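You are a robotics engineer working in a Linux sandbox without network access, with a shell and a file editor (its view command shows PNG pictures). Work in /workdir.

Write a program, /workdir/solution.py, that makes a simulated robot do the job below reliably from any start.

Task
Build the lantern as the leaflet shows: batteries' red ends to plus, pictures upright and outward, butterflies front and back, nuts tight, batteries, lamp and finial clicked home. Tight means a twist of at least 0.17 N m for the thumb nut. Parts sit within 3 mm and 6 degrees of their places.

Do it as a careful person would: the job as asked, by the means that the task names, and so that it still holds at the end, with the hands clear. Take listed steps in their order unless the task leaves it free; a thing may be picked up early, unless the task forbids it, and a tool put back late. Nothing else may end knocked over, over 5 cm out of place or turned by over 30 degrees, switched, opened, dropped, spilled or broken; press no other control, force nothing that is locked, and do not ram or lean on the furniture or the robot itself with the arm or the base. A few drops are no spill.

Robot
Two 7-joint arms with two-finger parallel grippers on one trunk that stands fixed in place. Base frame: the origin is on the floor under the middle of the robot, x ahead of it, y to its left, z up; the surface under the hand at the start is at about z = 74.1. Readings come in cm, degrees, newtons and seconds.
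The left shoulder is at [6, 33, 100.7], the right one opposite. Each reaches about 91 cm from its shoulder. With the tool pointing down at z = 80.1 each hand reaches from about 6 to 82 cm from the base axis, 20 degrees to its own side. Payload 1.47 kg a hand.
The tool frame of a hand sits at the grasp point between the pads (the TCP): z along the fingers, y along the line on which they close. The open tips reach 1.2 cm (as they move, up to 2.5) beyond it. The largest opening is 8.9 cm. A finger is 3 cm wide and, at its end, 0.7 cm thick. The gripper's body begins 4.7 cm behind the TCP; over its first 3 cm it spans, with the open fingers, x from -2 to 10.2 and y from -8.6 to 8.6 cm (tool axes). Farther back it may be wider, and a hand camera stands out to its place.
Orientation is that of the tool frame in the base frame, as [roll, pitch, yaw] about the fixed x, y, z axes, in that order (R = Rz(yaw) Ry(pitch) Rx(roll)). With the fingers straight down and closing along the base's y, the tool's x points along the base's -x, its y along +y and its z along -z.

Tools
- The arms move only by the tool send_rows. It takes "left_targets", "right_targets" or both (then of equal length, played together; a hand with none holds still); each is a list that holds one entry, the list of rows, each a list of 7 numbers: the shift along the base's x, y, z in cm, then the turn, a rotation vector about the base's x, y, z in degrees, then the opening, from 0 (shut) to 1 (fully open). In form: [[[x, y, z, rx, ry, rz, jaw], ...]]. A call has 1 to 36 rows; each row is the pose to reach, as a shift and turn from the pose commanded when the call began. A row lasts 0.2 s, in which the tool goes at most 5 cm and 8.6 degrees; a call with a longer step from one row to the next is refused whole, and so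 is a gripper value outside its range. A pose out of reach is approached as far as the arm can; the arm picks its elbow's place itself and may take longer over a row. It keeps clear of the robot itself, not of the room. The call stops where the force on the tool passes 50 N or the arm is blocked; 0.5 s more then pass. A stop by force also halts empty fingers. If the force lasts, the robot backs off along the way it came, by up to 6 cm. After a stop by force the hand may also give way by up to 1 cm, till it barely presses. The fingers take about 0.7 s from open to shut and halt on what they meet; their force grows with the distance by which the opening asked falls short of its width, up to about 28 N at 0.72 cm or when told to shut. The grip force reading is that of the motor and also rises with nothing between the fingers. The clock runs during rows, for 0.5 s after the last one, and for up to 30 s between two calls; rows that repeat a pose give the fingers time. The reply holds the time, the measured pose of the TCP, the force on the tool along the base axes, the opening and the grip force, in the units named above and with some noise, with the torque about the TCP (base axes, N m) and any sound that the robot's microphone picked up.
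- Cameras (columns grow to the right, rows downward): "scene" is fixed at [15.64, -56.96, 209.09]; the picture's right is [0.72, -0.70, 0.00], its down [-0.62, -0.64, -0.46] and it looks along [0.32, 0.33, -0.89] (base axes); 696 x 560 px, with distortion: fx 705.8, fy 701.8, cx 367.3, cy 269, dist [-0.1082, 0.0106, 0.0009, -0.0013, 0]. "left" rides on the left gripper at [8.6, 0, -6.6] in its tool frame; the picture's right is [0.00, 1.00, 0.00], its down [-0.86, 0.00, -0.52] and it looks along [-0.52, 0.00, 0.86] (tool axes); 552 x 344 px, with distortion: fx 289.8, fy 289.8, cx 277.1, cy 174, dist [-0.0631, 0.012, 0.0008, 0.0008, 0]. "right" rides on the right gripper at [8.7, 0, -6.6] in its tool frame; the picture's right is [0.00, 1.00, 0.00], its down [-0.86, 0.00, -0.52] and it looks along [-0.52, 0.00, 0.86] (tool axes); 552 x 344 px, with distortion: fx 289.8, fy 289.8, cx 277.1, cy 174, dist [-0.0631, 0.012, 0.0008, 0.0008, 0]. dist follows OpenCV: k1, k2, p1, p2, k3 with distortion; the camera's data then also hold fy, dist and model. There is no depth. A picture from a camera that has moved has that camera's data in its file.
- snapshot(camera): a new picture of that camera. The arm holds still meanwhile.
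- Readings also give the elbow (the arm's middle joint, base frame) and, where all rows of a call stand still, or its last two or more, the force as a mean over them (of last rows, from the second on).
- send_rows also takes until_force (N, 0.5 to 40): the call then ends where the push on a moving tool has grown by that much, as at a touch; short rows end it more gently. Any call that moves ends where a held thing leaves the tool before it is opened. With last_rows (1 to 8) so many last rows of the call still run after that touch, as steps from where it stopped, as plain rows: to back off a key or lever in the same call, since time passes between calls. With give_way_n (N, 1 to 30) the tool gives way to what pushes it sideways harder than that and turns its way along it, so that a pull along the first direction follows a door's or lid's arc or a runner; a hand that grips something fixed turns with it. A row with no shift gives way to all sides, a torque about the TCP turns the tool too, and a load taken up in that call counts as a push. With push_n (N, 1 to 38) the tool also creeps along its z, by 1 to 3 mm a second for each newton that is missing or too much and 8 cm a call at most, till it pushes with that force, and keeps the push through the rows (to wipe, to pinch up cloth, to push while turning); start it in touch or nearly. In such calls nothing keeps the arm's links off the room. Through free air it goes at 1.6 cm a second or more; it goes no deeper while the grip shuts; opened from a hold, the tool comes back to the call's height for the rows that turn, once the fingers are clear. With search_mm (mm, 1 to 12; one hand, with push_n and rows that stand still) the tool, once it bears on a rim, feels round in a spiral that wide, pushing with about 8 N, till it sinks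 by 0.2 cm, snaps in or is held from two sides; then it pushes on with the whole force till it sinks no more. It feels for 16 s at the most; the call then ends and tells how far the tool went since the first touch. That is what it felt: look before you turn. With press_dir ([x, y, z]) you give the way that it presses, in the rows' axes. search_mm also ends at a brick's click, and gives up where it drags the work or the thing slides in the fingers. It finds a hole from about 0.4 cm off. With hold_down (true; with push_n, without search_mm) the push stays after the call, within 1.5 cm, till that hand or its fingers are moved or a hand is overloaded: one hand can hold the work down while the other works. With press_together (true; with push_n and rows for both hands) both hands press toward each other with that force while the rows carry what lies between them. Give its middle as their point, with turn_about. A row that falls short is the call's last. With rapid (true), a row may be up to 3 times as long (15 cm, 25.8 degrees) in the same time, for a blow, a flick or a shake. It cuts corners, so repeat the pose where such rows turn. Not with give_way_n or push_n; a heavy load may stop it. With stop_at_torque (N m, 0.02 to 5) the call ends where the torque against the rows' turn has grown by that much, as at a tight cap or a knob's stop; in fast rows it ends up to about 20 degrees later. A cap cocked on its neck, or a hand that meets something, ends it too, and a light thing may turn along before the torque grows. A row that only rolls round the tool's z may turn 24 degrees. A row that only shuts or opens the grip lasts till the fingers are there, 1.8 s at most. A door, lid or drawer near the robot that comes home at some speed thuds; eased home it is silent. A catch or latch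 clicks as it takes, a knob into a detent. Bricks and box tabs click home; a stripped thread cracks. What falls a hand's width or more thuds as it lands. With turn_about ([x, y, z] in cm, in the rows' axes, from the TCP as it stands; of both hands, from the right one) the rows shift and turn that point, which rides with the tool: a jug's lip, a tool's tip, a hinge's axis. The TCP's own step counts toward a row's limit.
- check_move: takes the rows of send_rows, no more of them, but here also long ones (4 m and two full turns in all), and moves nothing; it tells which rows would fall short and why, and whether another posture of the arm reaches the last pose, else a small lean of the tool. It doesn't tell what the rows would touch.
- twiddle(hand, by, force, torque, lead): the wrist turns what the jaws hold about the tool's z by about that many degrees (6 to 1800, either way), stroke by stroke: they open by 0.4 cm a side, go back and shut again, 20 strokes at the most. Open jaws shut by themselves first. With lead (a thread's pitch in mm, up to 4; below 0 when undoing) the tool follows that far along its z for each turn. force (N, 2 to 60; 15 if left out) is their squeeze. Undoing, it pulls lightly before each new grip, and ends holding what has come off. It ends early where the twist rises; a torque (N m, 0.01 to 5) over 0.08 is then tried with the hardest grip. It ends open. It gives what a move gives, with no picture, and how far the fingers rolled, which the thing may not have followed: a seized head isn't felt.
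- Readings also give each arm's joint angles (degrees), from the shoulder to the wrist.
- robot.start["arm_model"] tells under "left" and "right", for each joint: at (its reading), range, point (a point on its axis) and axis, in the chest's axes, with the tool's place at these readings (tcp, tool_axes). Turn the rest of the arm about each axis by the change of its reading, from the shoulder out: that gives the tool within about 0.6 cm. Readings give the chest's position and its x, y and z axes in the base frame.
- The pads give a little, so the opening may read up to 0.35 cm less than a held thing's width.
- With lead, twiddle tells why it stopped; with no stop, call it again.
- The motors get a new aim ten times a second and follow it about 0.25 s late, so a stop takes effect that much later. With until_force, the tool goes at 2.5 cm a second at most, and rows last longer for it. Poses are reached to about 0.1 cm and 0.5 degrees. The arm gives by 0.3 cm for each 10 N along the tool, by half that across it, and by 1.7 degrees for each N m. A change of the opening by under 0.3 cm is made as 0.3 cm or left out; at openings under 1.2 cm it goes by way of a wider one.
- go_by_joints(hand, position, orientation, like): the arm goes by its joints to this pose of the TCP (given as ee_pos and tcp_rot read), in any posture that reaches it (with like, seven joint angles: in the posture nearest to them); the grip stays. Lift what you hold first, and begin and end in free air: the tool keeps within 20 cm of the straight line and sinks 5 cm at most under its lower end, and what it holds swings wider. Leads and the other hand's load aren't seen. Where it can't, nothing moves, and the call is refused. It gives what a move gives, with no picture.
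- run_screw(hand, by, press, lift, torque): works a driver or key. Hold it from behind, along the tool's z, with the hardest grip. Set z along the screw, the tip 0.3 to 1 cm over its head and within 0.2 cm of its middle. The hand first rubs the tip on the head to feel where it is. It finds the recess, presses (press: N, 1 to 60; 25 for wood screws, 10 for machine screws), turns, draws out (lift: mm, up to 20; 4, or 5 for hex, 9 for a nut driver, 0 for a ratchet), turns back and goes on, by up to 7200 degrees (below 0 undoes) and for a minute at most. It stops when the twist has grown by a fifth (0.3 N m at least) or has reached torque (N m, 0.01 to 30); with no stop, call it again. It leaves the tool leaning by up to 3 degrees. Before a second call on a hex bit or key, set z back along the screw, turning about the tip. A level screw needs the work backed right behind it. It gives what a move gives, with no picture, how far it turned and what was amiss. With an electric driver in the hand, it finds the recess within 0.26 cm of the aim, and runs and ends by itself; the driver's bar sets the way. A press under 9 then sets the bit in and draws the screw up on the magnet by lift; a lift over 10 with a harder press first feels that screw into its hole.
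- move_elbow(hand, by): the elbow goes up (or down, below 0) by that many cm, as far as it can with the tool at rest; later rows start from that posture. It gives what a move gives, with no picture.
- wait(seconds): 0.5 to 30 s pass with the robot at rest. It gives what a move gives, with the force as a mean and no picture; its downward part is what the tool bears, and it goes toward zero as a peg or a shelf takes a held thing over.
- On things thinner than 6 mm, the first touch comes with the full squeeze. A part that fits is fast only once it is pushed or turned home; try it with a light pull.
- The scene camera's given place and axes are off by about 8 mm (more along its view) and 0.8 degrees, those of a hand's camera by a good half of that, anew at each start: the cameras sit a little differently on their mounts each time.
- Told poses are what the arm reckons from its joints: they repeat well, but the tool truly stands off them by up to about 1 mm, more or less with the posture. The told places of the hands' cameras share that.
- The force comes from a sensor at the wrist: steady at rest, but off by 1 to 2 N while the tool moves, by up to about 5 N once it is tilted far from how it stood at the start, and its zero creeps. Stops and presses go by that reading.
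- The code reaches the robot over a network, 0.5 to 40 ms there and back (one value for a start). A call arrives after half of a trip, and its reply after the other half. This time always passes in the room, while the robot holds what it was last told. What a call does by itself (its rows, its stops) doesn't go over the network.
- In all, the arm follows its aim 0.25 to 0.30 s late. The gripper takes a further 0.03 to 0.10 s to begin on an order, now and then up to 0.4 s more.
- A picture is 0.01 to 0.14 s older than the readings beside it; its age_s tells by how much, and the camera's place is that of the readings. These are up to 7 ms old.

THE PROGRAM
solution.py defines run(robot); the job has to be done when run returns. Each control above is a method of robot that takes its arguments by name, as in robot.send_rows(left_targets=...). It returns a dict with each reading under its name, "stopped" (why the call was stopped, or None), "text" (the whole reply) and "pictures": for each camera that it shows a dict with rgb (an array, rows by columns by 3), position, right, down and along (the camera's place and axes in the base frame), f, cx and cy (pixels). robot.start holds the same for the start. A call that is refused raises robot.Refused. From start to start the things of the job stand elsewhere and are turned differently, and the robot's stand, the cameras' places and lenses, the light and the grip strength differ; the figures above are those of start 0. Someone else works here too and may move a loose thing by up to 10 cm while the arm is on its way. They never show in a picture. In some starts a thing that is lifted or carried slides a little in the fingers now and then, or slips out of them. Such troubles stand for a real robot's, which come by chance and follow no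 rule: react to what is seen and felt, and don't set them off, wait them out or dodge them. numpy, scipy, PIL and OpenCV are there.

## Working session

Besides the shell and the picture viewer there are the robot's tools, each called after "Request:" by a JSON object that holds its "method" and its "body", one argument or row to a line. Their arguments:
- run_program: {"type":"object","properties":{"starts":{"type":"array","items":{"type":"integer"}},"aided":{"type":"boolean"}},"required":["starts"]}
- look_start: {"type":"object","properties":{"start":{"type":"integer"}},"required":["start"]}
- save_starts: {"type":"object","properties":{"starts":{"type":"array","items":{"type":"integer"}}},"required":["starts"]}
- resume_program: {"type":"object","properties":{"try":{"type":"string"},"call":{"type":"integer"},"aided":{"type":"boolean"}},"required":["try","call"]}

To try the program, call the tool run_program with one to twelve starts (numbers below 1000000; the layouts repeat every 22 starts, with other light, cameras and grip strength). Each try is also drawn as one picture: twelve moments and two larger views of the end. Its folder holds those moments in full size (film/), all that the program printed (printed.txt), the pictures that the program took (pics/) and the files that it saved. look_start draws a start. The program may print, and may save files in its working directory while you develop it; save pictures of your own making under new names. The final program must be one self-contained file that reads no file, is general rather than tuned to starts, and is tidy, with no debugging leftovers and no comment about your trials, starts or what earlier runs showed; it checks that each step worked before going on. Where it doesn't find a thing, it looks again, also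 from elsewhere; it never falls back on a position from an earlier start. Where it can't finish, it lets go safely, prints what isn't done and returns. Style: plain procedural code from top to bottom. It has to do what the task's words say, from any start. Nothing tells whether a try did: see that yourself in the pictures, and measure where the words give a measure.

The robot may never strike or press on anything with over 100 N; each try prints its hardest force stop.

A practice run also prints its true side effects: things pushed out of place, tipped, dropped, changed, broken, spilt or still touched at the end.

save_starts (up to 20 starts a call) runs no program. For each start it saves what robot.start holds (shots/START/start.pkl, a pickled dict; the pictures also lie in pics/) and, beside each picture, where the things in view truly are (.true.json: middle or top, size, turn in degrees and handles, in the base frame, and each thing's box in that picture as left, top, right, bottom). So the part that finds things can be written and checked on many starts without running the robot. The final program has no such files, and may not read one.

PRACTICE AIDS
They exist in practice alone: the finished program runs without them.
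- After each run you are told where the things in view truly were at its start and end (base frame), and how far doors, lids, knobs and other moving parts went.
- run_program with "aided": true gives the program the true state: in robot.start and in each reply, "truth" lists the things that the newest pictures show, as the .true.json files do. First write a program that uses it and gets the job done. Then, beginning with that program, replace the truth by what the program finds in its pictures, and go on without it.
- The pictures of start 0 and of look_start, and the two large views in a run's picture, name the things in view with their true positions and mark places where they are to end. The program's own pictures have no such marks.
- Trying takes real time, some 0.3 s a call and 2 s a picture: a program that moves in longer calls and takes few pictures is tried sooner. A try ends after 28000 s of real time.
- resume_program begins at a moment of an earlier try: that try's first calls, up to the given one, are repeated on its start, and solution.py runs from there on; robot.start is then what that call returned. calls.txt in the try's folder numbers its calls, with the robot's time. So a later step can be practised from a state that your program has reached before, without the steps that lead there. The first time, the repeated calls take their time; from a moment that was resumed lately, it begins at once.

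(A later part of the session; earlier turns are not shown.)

```bash
cd /workdir && cat src/25_kinds.py src/40_plan.py
```

```text
def lying(radius, middle):
    return shift(-middle, 0, radius) @ turn(Y, 90)


def upside_down(height):
    return shift(z=height) @ turn(X, 180)


def toppled(angles, middle, period, twists):
    """The rests of a panel that has tipped by these angles towards its picture's side."""
    return [(shift(0, middle * np.sin(np.radians(angle)), 0.15) @ turn(X, angle), period, twists) for angle in angles]


def pinches(middle, width, depth, headings, slants):
    """Ways to pinch a part round the origin of the pose middle, coming down its z or slanting about the line on
    which the fingers close. The tips go as far as depth past that point."""
    return [(middle @ turn(Z, around) @ turn(Y, 180 + slant), width, depth)
            for around in headings for slant in sorted({sign * slant for slant in slants for sign in (1, -1)})]


UPRIGHT, IN_RACK = np.eye(4), shift(z=0.6)
ROUND, SQUARE = range(0, 360, 15), range(0, 360, 90)
SLANTS = (0, 10, 20, 28, 35, 45)
PANELS = ("butterfly", "tulip")
PANEL_PINCHES = (pinches(shift(z=8.1), 7.8, 0.6, (90, 270), SLANTS + (55, 62)) + pinches(shift(z=8.35), 7.8, 0.35, (90, 270), SLANTS)
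                 + sum((pinches(shift(z=z), 7.8, 0.6, (90, 270), (50, 70, 90, 110, 130)) for z in (1.7, 4.35, 7)), []))

# For each kind: its shape, how many there are, the ways to pinch it, the ways it may rest, and more of them after a
# fall. A rest is a pose, the turn after which the colours look the same, and the twists that only the edges tell apart.
KINDS = {
    "base": {"shape": base_shape(), "count": 1, "rests": [(UPRIGHT, 90, (0, 90))],
             "pinches": pinches(shift(z=2.7), 5.7, 0.7, (90, 270), [0])},
    "frame": {"shape": frame_shape(), "count": 1, "rests": [(UPRIGHT, 90, [0])],
              "pinches": sum((pinches(turn(Z, side) @ shift(0, 4.4, 0.55), 3.2, 0.4, (0, 180), SLANTS) for side in SQUARE), [])},
    "butterfly": {"shape": panel_shape(("blue", -3.3, 3.3, 7.4, 8.3), ("orange", -3, 3, 4.2, 6.8)), "count": 2,
                  "rests": [(IN_RACK, 180, (0, 180))], "falls": toppled([-90], 6, 360, [0]), "pinches": PANEL_PINCHES},
    "tulip": {"shape": panel_shape(("crimson", -1.7, 1.7, 4.6, 7.4)), "count": 2,
              "rests": [(IN_RACK, 0, range(0, 360, 24))], "falls": toppled([-90], 6, 0, range(0, 360, 24)), "pinches": PANEL_PINCHES},
    "panel's back": {"shape": block("paper", -3.9, 3.9, -0.15, 0.15, 0, 8.7), "count": 0,
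                     "rests": [], "falls": toppled([90], 4.35, 90, (0, 90))},
    "rack": {"shape": rack_shape(), "count": 1},
    "leaflet": {"shape": leaflet_shape(), "count": 1, "rests": [(turn(X, -30), 360, [0])]},
    "roof": {"shape": roof_shape(), "count": 1, "rests": [(UPRIGHT, 0, [0])],
             "pinches": pinches(shift(z=3.3), 2.98, 0.6, ROUND, SLANTS[:4])},
    "lamp": {"shape": lamp_shape(), "count": 1, "rests": [(UPRIGHT, 90, (0, 90))],
             "pinches": pinches(shift(z=3.2), 2.4, 0.8, ROUND, [0]) + pinches(shift(z=1.5), 5.8, 0.8, (0, 180), SLANTS[1:])
             + pinches(shift(z=1.5), 6.3, 0.8, (90, 270), SLANTS[1:])},
    "shade": {"shape": shade_shape(), "count": 1, "rests": [(UPRIGHT, 0, [0]), (lying(1.6, 2.6), 180, [0])],
              "pinches": pinches(shift(z=4.2), 3.2, 1.2, ROUND, SLANTS + (90,))},
    "post": {"shape": post_shape(), "count": 4, "rests": [(UPRIGHT, 0, (0, 30, 60)), (lying(1.1, 4.6), 180, [0])],
             "pinches": pinches(shift(z=8), 2.2, 1.2, SQUARE, SLANTS) + pinches(shift(z=4.6), 2.2, 1, SQUARE, (70, 90, 110))},
    "battery": {"shape": battery_shape(), "count": 2, "rests": [(lying(0.7, 0), 360, [0])],
                "pinches": pinches(UPRIGHT, 1.4, 0.35, (0, 180, -8, 8, 172, 188), [90 + way * slant for slant in SLANTS for way in (-1, 1)])
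                + pinches(turn(Y, -90), 5, 0.55, (90, 270), SLANTS)},
    "finial": {"shape": finial_shape(), "count": 1, "rests": [(UPRIGHT, 0, [0]), (lying(0.93, 1.7) @ turn(Y, -6), 360, [0])],
               "pinches": pinches(shift(z=2.1), 2.3, 0.9, ROUND, SLANTS + (55, 70, 90, 110))
               + pinches(shift(z=1.65) @ turn(Y, -90), 3.3, 0.9, (90, 270), SLANTS)},
    "nut": {"shape": nut_shape(), "count": 4, "rests": [(UPRIGHT, 0, [0])],
            "falls": [(upside_down(1.4), 0, [0]), (lying(1.12, 0.9), 180, (0, 180))],
            "pinches": pinches(shift(z=0.9), 2.24, 0.55, ROUND, SLANTS + (55, 90, 125, 135, 145, 160, 180))},
}
PARTS = [kind for kind in KINDS if "pinches" in KINDS[kind]]


# ---------------------------------------------------------------- planning
# The "shop" is a dict with the robot and its last reply, the arms, the table's height, the things that were found
# (kind, pose and, once built in, the seat in the base's frame), the low clutter that is not part of the kit, and the
# poses of the tool at which a grasp has failed.

# How a part is set down: the heights over its goal at which it is lined up, how far the tool may tilt, the ledge
# (a height over the table) that the fingers must stay over, and how far the part may slide down once it is let go.
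PLAINLY = {"heights": (3,), "most_tilt": 63, "ledge": 0.0, "slide": 0.3}


def tool_at(position, yaw, pitch=0.0):
    """The tool pointing down with its camera looking towards yaw, and pitched that way."""
    return shift(*position) @ turn(Z, yaw) @ turn(Y, 180 - pitch)


PARKED = {hand: tool_at([36, 40 * SIDE[hand], 106], 60 * SIDE[hand]) for hand in HANDS}


def other_hand(hand):
    return HANDS[hand == "left"]


def tilt(tool):
    return 180 - lean(tool)


def hand_boxes(narrow, wide):
    """The room that the hand takes at openings from narrow to wide, as boxes (x0, x1, y0, y1, z0, z1) for y >= 0."""
    tip, half = tip_depth(narrow), min(wide, FULL_OPENING) / 2
    return np.array([[-1.55, 1.55, narrow / 2, half + 0.75, -3, tip], [-0.8, 0.8, half, half + 1.45, -3, tip - 1],
                     [-1.5, 1.5, half, half + 2.5, -5, tip - 3.5], [-1.3, 1.3, half, min(half + 5.1, 8.6), -10, tip - 5.3],
                     [-2.2, 3.2, -1, 5.3, -15, -4.6], [-3.8, 3.8, -1, 5.3, -15, -7.9], [-5.6, 0, -1, 2, -12, -8.2],
                     [0, 10.8, -1, 1.6, -12, -6.5], [-5.5, 5.5, -1, 5.5, -28, -14]])


def gap_to_boxes(points, boxes):
    if not len(points):
        return 99.0
    points = points.T.copy()
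    return np.maximum(boxes[:, ::2, None] - points, points - boxes[:, 1::2, None]).max(axis=1).min()


def hand_gap(tool, boxes, points):
    """The hand's distance from the nearest of the points."""
    local = apply(inverse(tool), points)
    local[:, 1] = np.abs(local[:, 1])
    return gap_to_boxes(local[(local[:, 1] < 13) & (np.abs(local[:, 0] - 2) < 13) & (local[:, 2] < 7)], boxes)


def body_height(tool, boxes):
    """The height of the lowest corner of the hand, leaving out the fingers."""
    spans = boxes[2:].reshape(-1, 3, 2) * tool[2, :3, None]
    return tool[2, 3] + np.min(spans[:, 0].min(axis=1) - np.abs(spans[:, 1, 1]) + spans[:, 2].min(axis=1))


def finger_height(tool, opening):
    """The height of the lowest corner of the fingertips."""
    return tool[2, 3] + tip_depth(opening) * tool[2, 2] - 1.55 * abs(tool[2, 0])


def load_gap(kind, pose, points):
    cloud = cloud_of(KINDS[kind]["shape"])
    return gap_to_boxes(apply(inverse(pose), points), np.c_[cloud.min(axis=0), cloud.max(axis=0)].reshape(1, 6))


def forearm_gap(arm, joints, points):
    places = arm_shape(arm, joints)[0]
    links = np.r_[np.linspace(places[3], places[4], 6), places[5:]]
    near = points[points[:, 2] > links[:, 2].min() - 12]
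    return length(near[:, None] - links).min() - 6.5 if len(near) else 99.0


def obstacles(shop, *left_out):
    return np.concatenate([shop["clutter"]] + [points_of(thing) for thing in others_than(shop, *left_out)])


def others_than(shop, *left_out):
    return [thing for thing in shop["things"] if not any(thing is other for other in left_out)]


def posture_for(shop, hand, tool, points):
    """The most relaxed posture that reaches a pose with the wrist off the trunk, the table and the other arm, and the forearm
    off the points. As there may be walls, the arm stays about within the robot's width unless the tool itself is farther out."""
    for joints in postures(shop[hand], tool)[:36:6]:
        places = np.r_[arm_shape(shop[hand], joints)[0], [tool[:3, 3]]]
        narrow = np.abs(places[:4, 1]).max() < 46 and np.abs(places[4:, 1]).max() < max(44, abs(tool[1, 3]) + 6)
        apart = length(np.maximum((places[4:, :2] - PARKED[other_hand(hand)][:2, 3]) * [1, SIDE[hand]], 0)).min() > 20
        if narrow and apart and np.all(places[4:7, ::2] > [19, shop["table"] + 9]) and forearm_gap(shop[hand], joints, points) > 2:
            return joints
    return None


def pose_cost(shop, hand, tool, boxes, points):
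    """How awkward and how tight a pose of the hand is; infinite where it cannot be taken."""
    if not within_reach(shop[hand], tool) or body_height(tool, boxes) < shop["table"] + 0.8:
        return np.inf
    gap = hand_gap(tool, boxes, points)
    joints = None if gap < 0.05 else posture_for(shop, hand, tool, points)
    return np.inf if joints is None else 0.4 * strain(joints) + 1.5 / (min(gap, 3) + 0.2)


def grasps(part):
    """The ways to pinch a part as it lies, the plainest first: each with the tool in the part's frame as "grip".
    Where a slanting finger's corner would meet the table, the part is taken nearer to that corner."""
    floor, found = points_of(part)[:, 2].min(), []
    for pinch, width, deepest in KINDS[part["kind"]]["pinches"]:
        pose = part["pose"] @ pinch
        if tilt(pose) > 56 or abs(pose[2, 1]) > 0.25:
            continue
        room = max(pose[2, 3] - floor - max(0.14, (width / 2 + 1.6) * abs(pose[2, 1])), 0.2)
        for aside, least in ((0, 0.7 * deepest), (0.6, 0.7 * deepest), (1.2, 0.21), (1.5, 0.15)):
            depth = min((room - (1.55 - aside) * abs(pose[2, 0])) / -pose[2, 2], deepest)
            if depth > least:
                found.append({"grip": pinch @ shift(aside * np.sign(pose[2, 0].round(1)), 0, depth - tip_depth(width)),
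                              "width": width, "depth": depth,
                              "cost": tilt(pose) / 10 + 15 * abs(pose[2, 1]) + 1.5 * aside ** 2 + width / 3 - depth})
                break
    return sorted(found, key=lambda grasp: grasp["cost"])


def backed_off(tool, distance):
    """Where the hand comes from on its way to a grasp."""
    return shift(*distance * unit(0.7 * Z - tool[:3, 2])) @ tool


def taking_cost(shop, hand, tool, width, points):
    """How awkward it is to pinch something with the tool at a pose, and the opening with which to come."""
    unsighted = hand_gap(tool, np.array([[2, 6, -1, 1, -4, 0], [5, 9, -1, 1, -7, -3]]), points) < 0
    failures = sum(length(step_between(tool, failed) / [2, 2, 2, 25, 25, 25]) < 1 for failed in shop["failed"])
    for play, cost in ((1.6, 0), (0.7, 1)):
        boxes = hand_boxes(width, width + play)
        if hand_gap(tool, boxes, points) > 0.3 or play < 1:
            cost += pose_cost(shop, hand, tool, boxes, points)
            if cost < np.inf and all(pose_cost(shop, hand, backed_off(tool, d), boxes, points) < np.inf for d in (3, 7)):
                return cost + 2 * unsighted + 4 * failures, width + play
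    return np.inf, None


def best_plan(shop, part, start, goals, how):
    """The cheapest hand, grasp and goal with which to take a part from the pose start and set it down, or None.
    The goals are (pose, cost) pairs."""
    points, best = obstacles(shop, part), {"cost": np.inf}
    beside = points[points[:, 2] > points_of({**part, "pose": start})[:, 2].min() + 0.4]
    for grasp, hand in itertools.product(grasps({**part, "pose": start}), HANDS):
        options = [goal for goal in goals if tilt(goal[0] @ grasp["grip"]) < how["most_tilt"]]
        if not options or grasp["cost"] + min(cost for _, cost in options) + 2 > best["cost"]:
            continue
        taking, opening = taking_cost(shop, hand, start @ grasp["grip"], grasp["width"], beside)
        boxes = hand_boxes(grasp["width"], grasp["width"] + LETTING_GO)
        for goal, cost in options:
            tool = goal @ grasp["grip"]
            slide = max(shop["table"] + how["ledge"] - finger_height(tool, grasp["width"]), 0)
            cost += grasp["cost"] + taking + tilt(tool) / 20 + 0.5 * shop[hand]["parked"]
            if cost + 1 < best["cost"] and slide < how["slide"]:
                cost += pose_cost(shop, hand, shift(z=slide) @ tool, boxes, points)
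                if cost < best["cost"] and pose_cost(shop, hand, shift(z=how["heights"][0]) @ tool, boxes, points) < np.inf:
                    best = {**grasp, "cost": cost, "hand": hand, "opening": opening, "goal": goal}
    return best if best["cost"] < np.inf else None


def free_places(shop, part, radius):
    """Places on the table, well apart, with nothing else within radius: the handiest for both arms first."""
    points, chosen = obstacles(shop, part)[::2, :2], []
    places = np.array(list(itertools.product(np.arange(28, 62, 2), np.arange(-30, 31, 2), [shop["table"]])))
    gaps = np.array([length(points - place[:2]).min() for place in places]) - radius
    for index in np.argsort(length(places[:, :2] - [41, 0]) - 1.5 * np.minimum(gaps, 5)):
        if gaps[index] > 0 and all(length(places[index] - other) > 7 for other in chosen):
            chosen.append(places[index])
    return chosen


def stopovers(shop, part):
    """Poses in which a part can be left on a free part of the table."""
    kind = KINDS[part["kind"]]
    places = free_places(shop, part, length(np.ptp(cloud_of(kind["shape"]), axis=0)) / 2 + 3)[:4]
    poses = [turn(Z, yaw) @ rest for rest, period, twists in kind["rests"] + kind.get("falls", []) if rest is not IN_RACK
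             for yaw in (range(0, 360, 45) if period or len(twists) > 1 else [0])]
    return [shift(*place) @ pose for place in places for pose in poses]


def relay_plan(shop, part, goals, how):
    """The first leg of a part's way to one of the goals by one or two stopovers, or None."""
    stops = stopovers(shop, part)
    for manner in (how, PLAINLY):
        onward = [best_plan(shop, part, stop, goals, manner) for stop in stops]
        goals = [(stop, plan["cost"]) for stop, plan in zip(stops, onward) if plan]
        plan = best_plan(shop, part, part["pose"], goals, PLAINLY)
        if plan:
            return plan
    return None
```

```bash
cd /workdir && cat src/45_arm.py src/30_vision.py; cat dev/x_drop.py dev/off.py
```

```text
# ---------------------------------------------------------------- moving the arms
# A step that goes wrong raises RuntimeError, and the job then looks again and tries anew.

def tool_of(shop, hand):
    tool = shift(*shop["reply"][hand + "_ee_pos"])
    tool[:3, :3] = Rotation.from_euler("xyz", shop["reply"][hand + "_tcp_rot"], degrees=True).as_matrix()
    return tool


def joints_of(shop, hand):
    return np.array(shop["reply"][hand + "_joint angles"])


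def opening_of(shop, hand):
    return shop["reply"][hand + "_opening"]


def send(shop, hand, steps, **options):
    """Plays rows of shifts and turns with the grip as it is set. Returns whether they ran to their end."""
    rows = [[*map(float, step), min(shop[hand]["jaw"] / FULL_OPENING, 1.0)] for step in steps]
    shop["reply"] = shop["robot"].send_rows(**{hand + "_targets": [rows]}, **options)
    shop["clicked"] |= "snap" in (shop["reply"].get("heard") or "")
    return not shop["reply"]["stopped"] and "out of reach" not in shop["reply"]["text"]


def move(shop, hand, target, speed=10.0, **options):
    """Moves the tool in a straight line. Returns whether it got there."""
    while True:
        step = step_between(tool_of(shop, hand), target)
        count = int(max(length(step[:3]) / (0.2 * speed), length(step[3:]) / 7)) + 1
        arrived = send(shop, hand, [step * row / count for row in range(1, min(count, 36) + 1)], **options)
        if count <= 36 or not arrived:
            return arrived


def lift(shop, hand, height, speed=10.0, **options):
    return move(shop, hand, shift(z=height) @ tool_of(shop, hand), speed, **options)


def push_down(shop, hand, force, twists=(0,) * 5, **options):
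    send(shop, hand, [[0, 0, 0, 0, 0, twist] for twist in twists], push_n=force, press_dir=[0, 0, -1], **options)


def ease_off(shop, hand):
    """Takes back the way by which the arm gives under the force on the tool."""
    send(shop, hand, [np.r_[np.multiply(shop["reply"][hand + "_force"], [0.015, 0.015, 0.03]), 0, 0, 0]])


def screw(shop, hand, angle, torque):
    """Turns what is between the fingers, and ends with them open. Returns whether the twist rose to the torque."""
    shop["reply"] = shop["robot"].twiddle(hand=hand, by=angle, force=25, torque=torque, lead=1.0)
    shop[hand]["jaw"] = opening_of(shop, hand)
    return "rose to the torque" in shop["reply"]["text"]


def set_opening(shop, hand, opening):
    if opening != shop[hand]["jaw"]:
        shop[hand]["jaw"] = opening
        send(shop, hand, [np.zeros(6)])


def look(shop, hand):
    picture = shop["robot"].snapshot(camera=hand)["pictures"][hand]
    return make_view(picture, tool_of(shop, hand), opening_of(shop, hand), shop[hand]["eye"])


def require(condition, trouble):
    if not condition:
        raise RuntimeError(trouble)


def holding(shop, hand):
    load = shop[hand]["load"]
    return load is not None and opening_of(shop, hand) > load["width"] / 2


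def free_gap(shop, hand, tool, points):
    """How far the hand and its load are from the points when the tool is at a pose."""
    opening, load = opening_of(shop, hand), shop[hand]["load"]
    gap = hand_gap(tool, hand_boxes(opening, max(opening, shop[hand]["jaw"])), points)
    return min(gap, load_gap(load["part"]["kind"], tool @ inverse(load["grip"]), points)) if load else gap


def raised(shop, hand, tool, level, points):
    """A pose at least as high as level from which a straight, free line leads down to tool, or None."""
    rise = level - tool[2, 3]
    if rise < 0.3:
        return tool
    inward = unit((shop[hand]["points"][0] - tool[:3, 3]) * [1, 1, 0])
    enough = min(free_gap(shop, hand, tool, points) - 0.05, 0.8)
    for slope in (0, 0.25, 0.6, 1.2):
        way = [shift(*(Z + slope * inward) * height) @ tool for height in np.linspace(rise, 0, int(rise / 1.5) + 1, endpoint=False)]
        if posture_for(shop, hand, way[0], points) is not None and all(free_gap(shop, hand, pose, points) > enough for pose in way):
            return way[0]
    return None


def swing_is_free(shop, hand, start, end, points):
    """Whether the arm keeps well off the points and the table while its joints go evenly from start to end."""
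    load = shop[hand]["load"]
    for joints in np.linspace(start, end, int(np.abs(end - start).max() / 5) + 8):
        tool = arm_shape(shop[hand], joints)[1]
        lowest = min(body_height(tool, hand_boxes(0, FULL_OPENING)), tool[2, 3] - 3)
        if load:
            lowest = min(lowest, points_of({**load["part"], "pose": tool @ inverse(load["grip"])})[:, 2].min())
        if min(lowest - shop["table"], free_gap(shop, hand, tool, points), forearm_gap(shop[hand], joints, points)) < 2.5:
            return False
    return True


def swing(shop, hand, start, end, splits=3):
    """Takes the joints evenly from one posture to another. They go in pieces where the tool would stray far from a
    straight line, and with a load, which a long swing would carry too fast."""
    first, middle, last = [arm_shape(shop[hand], joints)[1] for joints in (start, (start + end) / 2, end)]
    gentle = not shop[hand]["load"] or length((last - first)[:3, 3]) < 8
    if gentle and length((middle - (first + last) / 2)[:3, 3]) < 12 and middle[2, 3] > min(first[2, 3], last[2, 3]) - 3:
        try:
            shop["reply"] = shop["robot"].go_by_joints(
                hand=hand, position=last[:3, 3].tolist(), like=end.tolist(),
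                orientation=Rotation.from_matrix(last[:3, :3]).as_euler("xyz", degrees=True).tolist())
        except shop["robot"].Refused:
            require(splits > 0, "the arm could not swing across")
        else:
            require(not shop["reply"]["stopped"], "the hand was stopped on its way across")
            return
    swing(shop, hand, start, (start + end) / 2, splits - 1)
    swing(shop, hand, (start + end) / 2, end, splits - 1)


def travel(shop, hand, target):
    """Takes the tool up, across and down to a pose in free air, no higher than is needed to keep clear."""
    arm, tool, points = shop[hand], tool_of(shop, hand), obstacles(shop, shop[hand]["load"] and shop[hand]["load"]["part"])
    arm["parked"] = False
    for level in shop["table"] + np.arange(0, 50, 5):
        up, over = raised(shop, hand, tool, level, points), raised(shop, hand, target, level, points)
        if up is None or over is None:
            continue
        starts, end = [joints_of(shop, hand)] if up is tool else postures(arm, up), posture_for(shop, hand, over, points)
        start = starts[np.argmin(length(starts - joints_of(shop, hand)))]
        if end is not None and swing_is_free(shop, hand, start, end, points):
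            require(up is tool or move(shop, hand, up), "the hand was stopped on its way up")
            swing(shop, hand, start, end)
            require(over is target or move(shop, hand, target), "the hand was stopped on its way down")
            return
    raise RuntimeError("no free way was found")


def park(shop, hand):
    if not shop[hand]["parked"]:
        travel(shop, hand, PARKED[hand])
        shop[hand]["parked"] = True


def hand_at_work(shop):
    return min(HANDS, key=lambda hand: shop[hand]["parked"])


def go_to(shop, hand, target, opening=0.0):
    """Travels with one hand, once the other is out of the way. The fingers narrow before the way or widen after it."""
    park(shop, other_hand(hand))
    set_opening(shop, hand, min(opening, shop[hand]["jaw"]))
    travel(shop, hand, target)
    set_opening(shop, hand, opening)


# ---------------------------------------------------------------- pictures

def make_view(picture, tool, opening, eye):
    """A picture with what is needed to measure in it. The eye holds what all pictures of its camera share: the
    "mount", which corrects the camera's told place, and the "table", which is the table's colour."""
    told = shift(*picture["position"])
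    told[:3, :3] = Rotation.from_matrix(np.array([picture["right"], picture["down"], picture["along"]]).T).as_matrix()
    image = np.asarray(picture["rgb"], np.float32)
    smooth = cv2.GaussianBlur(image, (0, 0), 0.8)
    slopes = cv2.Sobel(smooth, -1, 1, 0, scale=0.125) + 1j * cv2.Sobel(smooth, -1, 0, 1, scale=0.125)
    contrast = np.sum(slopes ** 2, axis=2)
    view = {**eye, "image": image, "told": told, "tool": tool, "fingers": finger_shape(opening), "tints": {},
            "ridges": contrast / (0.5 * np.abs(contrast) + cv2.GaussianBlur(np.abs(contrast), (0, 0), 2.5) + 12),
            "lens": (picture["f"], picture["fy"], picture["cx"], picture["cy"], *picture["dist"][:4]),
            "open": np.full(image.shape[:2], 255, np.uint8)}
    for solid in view["fingers"]["solids"]:
        cv2.fillConvexPoly(view["open"], cv2.convexHull(np.int32(pixels_of(view, apply(tool, solid["cloud"])))), 0)
    return view


def camera_of(view):
    return view["told"] @ view["mount"]


def project(view, points):
    """The pixels of points that are given in the camera's frame."""
    fx, fy, cx, cy, k1, k2, p1, p2 = view["lens"]
    depth = np.maximum(points[..., 2], 0.1)
    x, y = points[..., 0] / depth, points[..., 1] / depth
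    x, y = np.clip(x, -2, 2), np.clip(y, -2, 2)
    r2 = x * x + y * y
    gain = 1 + k1 * r2 + k2 * r2 * r2
    return np.stack([fx * (x * gain + 2 * p1 * x * y + p2 * (r2 + 2 * x * x)) + cx,
                     fy * (y * gain + p1 * (r2 + 2 * y * y) + 2 * p2 * x * y) + cy], -1)


def pixels_of(view, points):
    return project(view, apply(inverse(camera_of(view)), points))


def sample(image, pixels, mode=cv2.INTER_LINEAR):
    return cv2.remap(image, pixels.astype(np.float32), None, mode)


def in_sight(view, points, screens):
    """Which points lie in the picture and behind neither the fingers nor one of the (shape, pose) screens."""
    pixels, eye = pixels_of(view, points), camera_of(view)[:3, 3]
    seen = np.all((pixels > 5) & (pixels < np.array(view["image"].shape[1::-1]) - 6), axis=1)
    for shape, pose in [(view["fingers"], view["tool"])] + screens:
        if seen.any() and length(np.cross(unit(points[seen] - eye), pose[:3, 3] - eye)).min() < length(cloud_of(shape)).max() + 0.3:
            seen[seen] = ~hidden_by(shape, pose, points[seen] + 0.3 * unit(eye - points[seen]), eye, 0.1)
    return seen


def visible_edges(view, shape, pose, screens):
    eye = camera_of(view)[:3, 3]
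    edges = edges_seen_from(shape, apply(inverse(pose), eye))
    edges = edges[~hidden_by(shape, pose, apply(pose, edges[:, :3]), eye, -0.03)]
    return edges[in_sight(view, apply(pose, edges[:, :3]), screens)]


# ---------------------------------------------------------------- fitting edges to pictures
# A sight is a (view, edges) pair. The fits seek the unknowns for which place(unknowns), a list with each sight's
# pose in its camera's frame, lays the edges on those in the pictures; spread tells how far each unknown may be off.

def linearised(sights, place, unknowns):
    """For each sight: the edges' pixels, their normals in the picture, and how the pixels move with the unknowns."""
    poses = [place(unknowns + nudge) for nudge in np.r_[[0 * unknowns], 1e-3 * np.eye(len(unknowns))]]
    result = []
    for index, (view, edges) in enumerate(sights):
        pixels = project(view, np.array([apply(pose[index], edges[:, :3]) for pose in poses]))
        tangents = unit(project(view, apply(poses[0][index], edges[:, :3] + 0.01 * edges[:, 3:])) - pixels[0])
        result.append((view, pixels[0], tangents[:, ::-1] * [1, -1], (pixels[1:] - pixels[0]) / 1e-3))
    return result


def agreement(view, pixels, normals):
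    """How clearly the picture has an edge with the given normal at each pixel, from about 0 to 1."""
    columns, rows = np.moveaxis(np.rint(pixels).astype(int), -1, 0)
    ridges = view["ridges"].take(rows * view["ridges"].shape[1] + columns, mode="clip")
    return np.clip((ridges * (normals @ [1, -1j]) ** 2).real, -0.4, 0.8) / 0.8


def rough_fit(sights, place, spread):
    """Tries many guesses and then more round the best ones."""
    random = np.random.default_rng(0)
    guesses = np.zeros((1, len(spread)))
    lines = linearised(sights, place, guesses[0])
    stride = sum(len(edges) for _, edges in sights) // 300 + 1
    for count, width in ((1200, 1.0), (40, 0.25), (25, 0.08)):
        near = guesses + random.normal(size=(count, *guesses.shape)) * spread * width
        guesses = np.r_[guesses, near.reshape(-1, len(spread))]
        scores = [agreement(view, pixels[::stride] + np.tensordot(guesses, moves[:, ::stride], 1), normals[::stride])
                  for view, pixels, normals, moves in lines]
        score = np.concatenate(scores, axis=1).mean(axis=1) - 0.004 * length(guesses / spread) ** 2
        guesses = guesses[np.argsort(-score)[:16]]
    return guesses[0]


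def nearest_edges(view, pixels, normals, reach):
    """Along each normal: the offset to the clearest edge within about reach pixels, and its clearness from 0 to 1."""
    offsets = np.arange(-reach - 1, reach + 1.01, 0.25)
    across = pixels[:, None] + normals[:, None] * offsets[:, None]
    tangents = normals[:, None, ::-1] * [1, -1]
    profile = sum(sample(view["image"], across + k * tangents, cv2.INTER_CUBIC) for k in (-1, 0, 1)) / 3
    steep = length(profile[:, 6:] - profile[:, :-6])
    before, here, after, offsets = steep[:, :-2], steep[:, 1:-1], steep[:, 2:], offsets[4:-4]
    peaks = np.where((here > before) & (here >= after), here, 0)
    best = np.arange(len(pixels)), np.argmax(peaks * np.exp(-1.4 * (offsets / reach) ** 2), axis=1)
    between = 0.125 * (before[best] - after[best]) / np.minimum(before[best] - 2 * here[best] + after[best], -1e-6)
    return offsets[best[1]] + np.clip(between, -0.125, 0.125), peaks[best] ** 2 / (peaks[best] ** 2 + 100)


def fit(sights, place, spread, rough=True):
    """The best unknowns, and how well the pictures then bear the edges out, from 0 to 1."""
    spread = np.maximum(spread, 1e-4)
    unknowns = rough_fit(sights, place, spread) if rough else np.zeros(len(spread))
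    for reach in (3, 2, 1.5) if rough else (6, 4, 3, 2, 1.5):
        lines = linearised(sights, place, unknowns)
        offsets, clearness = np.concatenate([nearest_edges(*entry[:3], reach) for entry in lines], axis=1)
        slopes = np.concatenate([np.sum(moves * normals, axis=2) for _, _, normals, moves in lines], axis=1)
        change = np.zeros(len(spread))
        for scale in np.linspace(reach, max(reach / 3, 0.7), 5):
            weights = clearness / (1 + ((offsets - change @ slopes) / scale) ** 2) ** 2
            change = np.linalg.solve(slopes * weights @ slopes.T + np.diag(spread ** -2),
                                     slopes * weights @ offsets - unknowns / spread ** 2)
        unknowns = unknowns + change
    shown = np.concatenate([agreement(*entry[:3]) for entry in lines])
    return unknowns, np.mean(np.minimum(shown, shown * np.exp(-0.7 * (offsets - change @ slopes) ** 2)))


def fit_pose(views, shape, pose, spread, screens=(), pivot=None):
    """A shape's pose and its support. The spread is for shifts and turns in the pivot's axes (else the base's)."""
    sights = [(view, visible_edges(view, shape, pose, list(screens))) for view in views]
    sights = sorted([sight for sight in sights if len(sight[1]) >= 12], key=lambda sight: -len(sight[1]))[:5]
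    if not sights:
        return pose, 0.0
    pivot = shift(*pose[:3, 3]) if pivot is None else pivot
    before, after = [inverse(camera_of(view)) @ pivot for view, _ in sights], inverse(pivot) @ pose
    step, support = fit(sights, lambda step: before @ from_step(step) @ after, spread)
    return pivot @ from_step(step) @ after, support


def calibrate(views, base=None):
    """Corrects the mount of one hand's camera by its fingers and, where its pose is given, by the lantern's base."""
    mount = views[0]["mount"]
    sights = [(view, np.concatenate(view["fingers"]["edges"])) for view in views]
    tools = [inverse(camera_of(view)) @ view["tool"] for view in views]
    if base is None:
        mount[:] = mount @ shift(*fit(sights, lambda step: shift(*-step) @ tools, [0.35, 0.35, 0.5])[0])
        return None
    base = shift(*base[:3, 3]) @ turn(Z, heading(base[:3, 0]))
    seen = [(view, visible_edges(view, KINDS["base"]["shape"], base, [])) for view in views]
    seen = [sight for sight in seen if len(sight[1]) > 100]
    bases = [inverse(camera_of(view)) @ base for view, _ in seen]
    step, _ = fit(sights + seen, lambda step: inverse(from_step(step[:6])) @ (tools + [b @ from_step(step[6:]) for b in bases]),
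                  [0.3, 0.3, 0.3, 0.5, 0.5, 0.5, 0.4, 0.4, 0.4, 0, 0, 1], rough=False)
    mount[:] = mount @ from_step(step[:6])
    return base @ from_step(step[6:])
def tighten(shop,hand): return True
real_seated=looks_seated
def looks_seated(shop,part,views): return real_seated(shop,part,views) or part['kind']=='nut'
DROP=dict(p=0.4,armed=False,due=None,rng=None,prev=None,kind=None,done=False)
WEIGHT=dict(base=.3,battery=.4,lamp=.8,shade=.6,post=.25,butterfly=.45,tulip=.45,frame=.7,nut=.25,roof=.8,finial=.7)
real_take=take
def take(shop,part,plan):
    if DROP['rng'] is None: DROP['rng']=np.random.default_rng(int(shop['table']*1e4))
    DROP['armed']=not DROP['done'] and DROP['rng'].random()<WEIGHT[part['kind']];DROP['due']=None;DROP['kind']=part['kind'];DROP['shop']=shop
    real_take(shop,part,plan)
real_getattr=Spy.__getattr__
def spy_getattr(s,name):
    call=real_getattr(s,name);rows_call=real_getattr(s,'send_rows')
    def wrapped_call(**kw):
        if not DROP['armed'] or name not in('send_rows','go_by_joints'): return call(**kw)
        shop=DROP['shop'];h=kw.get('hand') or ('left' if 'left_targets' in kw else 'right')
        if not shop[h]['load'] or 'until_force' in kw or 'push_n' in kw:
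            if shop[h]['load']: DROP['armed']=False
            return call(**kw)
        if DROP['due'] is None: DROP['due']=DEV['t']+DROP['rng'].uniform(.5,6.5)
        left=DROP['due']-DEV['t'];o=min((opening_of(shop,h)+.9)/FULL_OPENING,1)
        if name=='send_rows':
            rows=[list(r) for r in kw[h+'_targets'][0]]
            if left>len(rows)*.2+.5: return call(**kw)
            k=max(int(left/.2),0);rows=(rows+[rows[-1]]*9)[:k+3];rows=[r[:6]+[o if i>=k else r[6]] for i,r in enumerate(rows)]
        else:
            if left>1: return call(**kw)
            d=np.array(kw['position'])-tool_of(shop,h)[:3,3];k=max(int(left/.2),0)
            rows=[[*map(float,d*min((i+1)/2,1)),0,0,0,o if i>=k else 0] for i in range(k+3)]
        rows_call(**{h+'_targets':[rows]});r=dict(rows_call(**{h+'_targets':[[[0]*7]]}));r['stopped']='the held thing left the tool'
        DROP['armed']=False;DROP['done']=True;note('DROP',DROP['kind'],r[h+'_ee_pos'],'height',points_of({'kind':DROP['kind'],'pose':tool_of({'reply':r},h)@inverse(shop[h]['load']['grip'])})[:,2].min()-shop['table'])
        return r
    return wrapped_call
Spy.__getattr__=spy_getattr
real_confirm=confirm
def confirm(shop,thing,kind,last):
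    real_confirm(shop,thing,kind,last)
    T=sorted([t for t in DEV['truth'] or [] if kind in t['name']],key=lambda t:length(t['centre']-points_of(thing).mean(0)))[:1]
    note('  truth',*[[*t['centre'],t['tilt']] for t in T])
real_search=search
def search(shop,part):
    DROP['searches']=DROP.get('searches',0)+1
    if DROP['searches']>3: raise LookupError('dev limit')
    real_search(shop,part)
def build(shop,todo):
    while todo:
        checkpoint(shop,todo);DROP['done']=False;DROP['searches']=0
        try:
            persist(shop,build_in,todo[0])
            if DROP['done']: note('RECOVERED',todo[0]['kind'])
        except LookupError as e:
            note('FAILED',todo[0]['kind'],str(e));shop['in doubt']=None
            for h in HANDS: free_hand(shop,h)
        todo.pop(0)
import builtins
def print(*a,**k):
    if 'file' in k or not str(a[0]).startswith('Trying'): builtins.print(*a,**k)
import pickle,time,sys,os,glob
os.environ['OMP_NUM_THREADS']=os.environ['OPENBLAS_NUM_THREADS']='1'
sys.path.insert(0,'/workdir/dev')
for f in sorted(glob.glob('/workdir/src/*.py')): exec(compile(open(f).read(),f,'exec'))
cv2.setNumThreads(1)
import data
np.set_printoptions(precision=2,suppress=True,linewidth=200)
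TRUTH=pickle.load(open('/workdir/dev/truth22.pkl','rb'))
def load(P,mounts=None):
    mounts=mounts or {h:np.eye(4) for h in HANDS};V=[]
    tab={h:np.median([p['rgb'][::8,::8] for p in P if p.get('hand','right')==h][:6] or [P[0]['rgb']],(0,1,2)).astype('f4') for h in HANDS}
    for p in P:
        h=p.get('hand','right')
        if 'tools' in p: T=p['tools'][h]; o=p['openings'][h]
        else: T=shift(*p['tcp'][0]);T[:3,:3]=p['tcp'][1]; o=p.get('opening',8.88)
        v=make_view(p,T,o,dict(mount=mounts[h],table=tab[h]));v.update(hand=h,tag=p['tag'],opening=o);V.append(v)
    return V,mounts
def PP(x,y,z,yaw): return shift(x,y,z)@turn(Z,yaw)
def crop(v,pts,size=400,pad=10,text=''):
    uv=pixels_of(v,pts);c=(uv.min(0)+uv.max(0))/2;r=(uv.max(0)-uv.min(0)).max()/2+pad;k=-size/2/r
    im=cv2.warpAffine(v['image'][:,:,::-1],np.array([[k,0,size/2-k*c[0]],[0,k,size/2-k*c[1]]]),(size,size),flags=cv2.INTER_CUBIC)
    im=(255*(im.clip(0,255)/255)**.7).astype('u1')
    for q in (uv-c)*k+size/2: cv2.circle(im,tuple(np.round(q).astype(int).tolist()),1,(0,255,0),-1)
    cv2.putText(im,text,(3,14),0,.45,(0,255,255),1)
    return im
def tile(ims,cols=4,out='view/s.png'):
    ims=list(ims)
    while len(ims)%cols: ims.append(ims[0]*0)
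    cv2.imwrite('/workdir/'+out,np.vstack([np.hstack(ims[i:i+cols]) for i in range(0,len(ims),cols)]))
class Log:
    """L=Log('014_start1'); L.state(k) -> shop; L.view(n, shop) -> view of snapshot call n; L.truth(n)"""
    def __init__(s,run):
        s.dir=sorted(glob.glob(f'/workdir/runs/{run}*'),key=len)[0];s.start,log=pickle.load(open(s.dir+'/log.pkl','rb'));log=[l for l in log if not isinstance(l[2],str)]
        import re
        txt=open(s.dir+('/trace.txt' if os.path.exists(s.dir+'/trace.txt') else '/printed.txt')).read();s.txt=txt
        last=int(re.findall(r'#(\d+) t\d+ END',txt)[-1]);s.calls={last-len(log)+1+i:l for i,l in enumerate(log)}
    def state(s,k):
        n,shop,reply=pickle.load(open(f'{s.dir}/state{k}.pkl','rb'));shop['reply']=reply;return shop
    def reply(s,n):
        while s.calls[n][0]=='snapshot':n-=1
        return s.calls[n][2]
    def view(s,n,shop):
        name,kw,r=s.calls[n];h=kw['camera'];p=dict(r['pictures'][h]);p['rgb']=cv2.imdecode(p['rgb'],-1);q={'reply':s.reply(n)}
        v=make_view(p,tool_of(q,h),opening_of(q,h),shop[h]['eye']);v['hand']=h;return v
    def truth(s,n): return s.calls[n][2].get('truth')
    def snaps(s,a=0,b=1e9): return [n for n,c in s.calls.items() if c[0]=='snapshot' and a<=n<=b]
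def drawn(v,things=(),text='',k=1.0):
    im=(255*(v['image'][:,:,::-1].clip(0,255)/255)**.7).astype('u1');im=cv2.resize(im,None,fx=k,fy=k,interpolation=cv2.INTER_CUBIC)
    for t in things:
        e=visible_edges(v,KINDS[t['kind']]['shape'],t['pose'],screens_of([o for o in things if o is not t]))
        for q in (pixels_of(v,apply(t['pose'],e[:,:3]))+.5)*k-.5: im[int(round(q[1])),int(round(q[0]))]=(0,255,0)
    cv2.putText(im,text,(3,14),0,.5,(0,255,255),1);return im
class Replay:
    """Fake robot that answers with the logged replies from call n on."""
    class Refused(Exception): pass
    def __init__(s,L,n=0): s.L=L;s.n=n;s.start=L.start
    def __getattr__(s,name):
        def call(**kw):
            s.n+=1;nm,k,r=s.L.calls[s.n];assert nm==name,(s.n,nm,name)
            return {**r,'pictures':{c:{**p,'rgb':cv2.imdecode(p['rgb'],-1)} for c,p in r['pictures'].items()}}
        return call
def note(*a): print('note',*[np.round(x,2) if isinstance(x,(np.ndarray,float)) else x for x in a])
def new_shop(robot):
    shop={"robot":robot,"reply":robot.start,"table":74.1,"things":[],"clutter":np.zeros((0,3)),"failed":[],"in doubt":None,"clicked":False}
    for hand in HANDS:
        shop[hand]={**read_arm(robot.start,hand),"jaw":FULL_OPENING,"load":None,"parked":False,"eye":{"mount":np.eye(4),"table":np.ones(3,np.float32)}}
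        shop["reply"]=robot.move_elbow(hand=hand,by=12)
    return shop
```

```bash
cd /workdir && cat src/20_shapes.py | sed -n 1,200p; cat dev/ed.py dev/mk.sh; nproc; (python dev/t_plan.py 'range(0,22,2)' > /tmp/tp0.txt 2>&1 &) ; (python dev/t_plan.py 'range(1,22,2)' > /tmp/tp1.txt 2>&1 &)
```

```text
# ---------------------------------------------------------------- shapes
# A shape is a dict of lists. Its convex "solids" hide what lies behind them; each has a colour, planes (normal and
# offset) and a cloud of points that the hands keep clear of. Its "edges" (rows of point and tangent) and the
# outlines of its "cones", which depend on the view, are matched to pictures.

def join(*shapes):
    return {key: [item for shape in shapes for item in shape.get(key, [])] for key in ("solids", "edges", "cones")}


def line(start, end):
    start, end = np.array(start, float), np.array(end, float)
    count = int(np.clip(length(end - start) / 0.22, 1, 28))
    points = start + np.outer((np.arange(count) + 0.5) / count, end - start)
    return {"edges": [np.c_[points, np.tile(unit(end - start), (count, 1))]]}


def outline(corners):
    return join(*[line(a, b) for a, b in zip(corners, np.roll(corners, -1, axis=0))])


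def rectangle(x0, x1, y0, y1, z):
    return np.array([[x0, y0, z], [x1, y0, z], [x1, y1, z], [x0, y1, z]], float)


def prism(corners, height):
    return join(outline(corners), outline(corners + height * Z), *[line(c, c + height * Z) for c in corners])


def circle(count):
    angles = np.arange(count) * 2 * np.pi / count
    return np.c_[np.cos(angles), np.sin(angles), np.zeros(count)]


def ring(radius, z, x=0.0, y=0.0):
    out = circle(int(np.clip(radius * 36, 16, 72)))
    return {"edges": [np.c_[out * radius + [x, y, z], np.cross(Z, out)]]}


def bulk(colour, x0, x1, y0, y1, z0, z1):
    """A box whose edges are not looked for."""
    low, high = np.sort([[x0, y0, z0], [x1, y1, z1]], axis=0)
    ticks = [np.linspace(a, b, min(int((b - a) / 0.7) + 2, 24)) for a, b in zip(low, high)]
    return {"solids": [{"colour": colour, "planes": np.c_[np.r_[np.eye(3), -np.eye(3)], np.r_[high, -low]],
                        "cloud": np.stack(np.meshgrid(*ticks), -1).reshape(-1, 3)}]}


def block(colour, x0, x1, y0, y1, z0, z1):
    return join(bulk(colour, x0, x1, y0, y1, z0, z1), prism(rectangle(x0, x1, y0, y1, z0), z1 - z0))


def lathe(colour, profile, x=0.0, y=0.0, rings=None):
    """A round body from (radius, z) pairs; rings lists the pairs that show as an edge."""
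    out = circle(16)
    pieces = [ring(*profile[i], x, y) for i in (range(len(profile)) if rings is None else rings)]
    for (r0, z0), (r1, z1) in zip(profile, profile[1:]):
        if z1 > z0:
            slope = (r1 - r0) / (z1 - z0)
            sides = np.c_[out - slope * Z, out @ [x, y, 0] + 0.98 * r0 - slope * z0] / np.hypot(1, slope)
            levels = np.linspace(z0, z1, int(np.hypot(z1 - z0, r1 - r0) / 0.7) + 2)
            cloud = np.concatenate([out[::1 if r0 > 1 else 2] * (r0 + slope * (z - z0)) + [x, y, z] for z in levels])
            solid = {"colour": colour, "planes": np.r_[sides, [[0, 0, 1, z1], [0, 0, -1, -z0]]], "cloud": cloud}
            pieces.append({"solids": [solid], "cones": [(x, y, z0, z1, r0, slope)]})
    return join(*pieces)


def cloud_of(shape):
    return np.concatenate([solid["cloud"] for solid in shape["solids"]])


def edges_seen_from(shape, eye):
    """The edges of a shape, with the outlines that its round parts show to an eye."""
    edges = list(shape["edges"])
    for x, y, z0, z1, r0, slope in shape["cones"]:
        away = eye[:2] - [x, y]
        cosine = (r0 + slope * (eye[2] - z0)) / max(length(away), 1e-6)
        if abs(cosine) < 0.97:
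            for angle in np.arctan2(away[1], away[0]) + np.array([1, -1]) * np.arccos(cosine):
                out = np.array([np.cos(angle), np.sin(angle), 0])
                edges += line(out * r0 + [x, y, z0], out * (r0 + slope * (z1 - z0)) + [x, y, z1])["edges"]
    return np.concatenate(edges)


def hidden_by(shape, pose, points, eye, margin):
    """Which points the solids of a shape at a pose, grown by margin, hide from an eye."""
    points, eye = apply(inverse(pose), points), apply(inverse(pose), eye)
    hidden = np.zeros(len(points), bool)
    for solid in shape["solids"]:
        planes = solid["planes"]
        room = planes[:, 3:] + margin - planes[:, :3] @ points.T
        rate = planes[:, :3] @ (eye - points).T
        crossing = room / np.where(np.abs(rate) < 1e-9, 1e-9, rate)
        hidden |= np.where(rate <= -1e-9, crossing, 0).max(axis=0) < np.where(rate > -1e-9, crossing, 1).min(axis=0)
    return hidden


# ---------------------------------------------------------------- the kit's parts and the gripper

RODS = [(-4.6, -4.6), (4.6, -4.6), (4.6, 4.6), (-4.6, 4.6)]
PLATE_TOP, FRAME_TOP, ROD_TOP = 1.8, 11.7, 12.8
FULL_OPENING, LETTING_GO = 8.88, 0.5


def base_shape():
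    """The plus marks lie towards x, the front towards -y."""
    pieces = [block("wood", -6.8, 6.8, -6.8, 6.8, 0, PLATE_TOP), bulk("black", -2.85, 2.85, -2.6, 2.6, 1.7, 1.82),
              outline(rectangle(-2.85, 2.85, -2.6, 2.6, 1.82))]
    pieces += [block(None, side * 2.6, side * 2.85, -2.6, 2.6, PLATE_TOP, 3.4) for side in (-1, 1)]
    for x, y in RODS:
        pieces += [outline(rectangle(x - 1.15, x + 1.15, y - 1.15, y + 1.15, PLATE_TOP)),
                   lathe(None, [(0.25, 2.3), (0.25, ROD_TOP)], x, y, rings=[])]
    return join(*pieces)


def battery_shape():
    """The red end lies towards z."""
    return join(lathe("green", [(0.7, -2.42), (0.7, 1.05)]), lathe("red", [(0.7, 1.05), (0.7, 2.42)], rings=[1]))


def lamp_shape():
    return join(block(None, -3.15, 3.15, -2.9, 2.9, 0, 2.26), bulk("white", -3.15, 3.15, -2.9, 2.9, 2.2, 2.26),
                lathe(None, [(1.2, 2.26), (1.2, 3.9)]), lathe(None, [(0.48, 4.0), (0.48, 4.8)], rings=[1]))


def shade_shape():
    return join(lathe("amber", [(1.6, 0), (1.6, 5.2)]), ring(1.26, 0), ring(1.26, 5.2))


def post_shape():
    side = [[-1.1, -1.1, 0], [-0.195, -1.1, 0], [-0.195, -0.63, 0], [0.195, -0.63, 0], [0.195, -1.1, 0]]
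    corners = np.concatenate([apply(turn(Z, angle), side) for angle in range(0, 360, 90)])
    return join(bulk("wood", -1.1, 1.1, -1.1, 1.1, 0, 9.2), prism(corners, 9.2), ring(0.33, 0), ring(0.33, 9.2))


def panel_shape(*patches):
    """The picture faces -y; patches are its coloured areas as (colour, x0, x1, z0, z1)."""
    picture = apply(turn(X, 90), rectangle(-3.33, 3.33, 0.4, 8.3, 0.19))
    return join(block(None, -3.9, 3.9, -0.15, 0.15, 0, 8.7), outline(picture),
                *[bulk(colour, x0, x1, -0.2, -0.15, z0, z1) for colour, x0, x1, z0, z1 in patches])


def frame_shape():
    bars = [bulk("wood", *box, 0, 1) for box in ((-6, 3.14, -6, -3.14), (3.14, 6, -6, 3.14), (-3.14, 6, 3.14, 6), (-6, -3.14, -3.14, 6))]
    return join(*bars, prism(rectangle(-6, 6, -6, 6, 0), 1), ring(3.14, 1), *[ring(0.38, 1, x, y) for x, y in RODS])


def nut_shape():
    return join(lathe(None, [(0.78, 0), (0.78, 0.3), (1.12, 0.42)], rings=[0]), lathe("brass", [(1.12, 0.42), (1.12, 1.4)]),
                ring(0.33, 0), ring(0.33, 1.4))


def roof_shape():
    return join(lathe(None, [(3.05, 0), (3.05, 0.6)], rings=[0]), lathe(None, [(0.3, 4), (0.3, 5)], rings=[1]),
                lathe("teal", [(3.8, 0.6), (3.8, 0.9), (1.49, 2.37), (1.49, 4)]))


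def finial_shape():
    return join(lathe("brass", [(0.89, 0), (0.89, 1.2)]), ring(0.35, 0),
                lathe("pink", [(0.8, 1.2), (1.17, 1.69), (1.17, 2.51), (0.69, 3.25)], rings=[3]))


def rack_shape():
    rails = [block("wood", -10, 10, row + side * 0.28, row + side * 1.04, 0.6, 2) for row in (-3.3, 3.3) for side in (-1, 1)]
    return join(block("wood", -10, 10, -4.7, 4.7, 0, 0.6), *rails)


def leaflet_shape():
    """The sheet with its white margins. The room behind it counts as taken, so that no part is seen in its print."""
    margins = [bulk("paper", x0, x1, 0, 0.1, 0, z1) for x0, x1, z1 in ((-21, 21, 1.5), (-21, -19.5, 9), (19.5, 21, 9))]
    sheet = bulk(None, -21, 21, 0.1, 0.2, 0, 29.7)
    sheet["solids"][0]["planes"] = bulk(None, -21, 21, 0.1, 15, 0, 29.7)["solids"][0]["planes"]
    return join(*margins, sheet, outline(apply(turn(X, 90), rectangle(-21, 21, 0, 29.7, 0))))


def tip_depth(opening):
    """How far the fingertips reach beyond the TCP."""
    return np.sqrt(5.5 ** 2 - (opening / 2 - 0.9) ** 2) - 3


def finger_shape(opening):
    """The fingers in the tool frame, with the edges that the hand's camera sees against the room."""
    tip = tip_depth(opening)
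    pieces = []
    for side in (-1, 1):
        pad = side * opening / 2
        plate, rib, knuckle = pad + side * 0.74, pad + side * 1.43, pad + side * 3.5
        pieces += [bulk(None, -1.5, 1.55, pad, plate, tip - 4, tip), bulk(None, -0.8, 0.8, plate, rib, tip - 4, tip - 1),
                   bulk(None, -1.5, 1.5, pad, knuckle, tip - 8, tip - 3.6),
                   line([-1.43, pad, tip - 2.8], [-1.43, pad, tip - 0.5]),
                   line([-1.1, pad, tip - 0.16], [1.1, pad, tip - 0.16]),
                   line([1.5, pad + side * 0.22, tip - 0.12], [1.5, pad + side * 0.68, tip - 0.12]),
                   line([1.55, plate, tip - 1.4], [1.55, plate, tip - 0.4]),
                   line([0.75, rib, tip - 3.3], [0.75, rib, tip - 1.3])]
    return join(*pieces)
def sub(f,a,b):
    import glob
    f=glob.glob('/workdir/src/'+f+'*')[0];s=open(f).read();assert a in s,(f,a);open(f,'w').write(s.replace(a,b))
def func(f,name,new):
    import glob,re
    f=glob.glob('/workdir/src/'+f+'*')[0];s=open(f).read();a=s.index('def '+name+'(');m=re.search(r'\n\n\n\S',s[a:]);b=a+m.start()+1 if m else len(s)
    open(f,'w').write(s[:a]+new.strip('\n')+'\n'+s[b:] if new else s[:a]+s[b+2:])
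#!/bin/bash
# dev/mk.sh            -> dev solution.py ; dev/mk.sh RUN STEP -> resume version (prints call number)
cd /workdir; cat src/*.py dev/wrap.py > solution.py
if [ -n "$1" ]; then python - "$@" <<'P'
import sys,pickle,base64,zlib
b=open(f'runs/{sys.argv[1]}/state{sys.argv[2]}.pkl','rb').read();print('call',pickle.loads(b)[0])
open('solution.py','a').write(f"import base64,zlib\nRESUME=({sys.argv[2]},pickle.loads(zlib.decompress(base64.b64decode({base64.b64encode(zlib.compress(b))!r}))))\n")
P
fi
[ -n "$3" ] && cat "$3" >> solution.py
python -m py_compile solution.py
2
```

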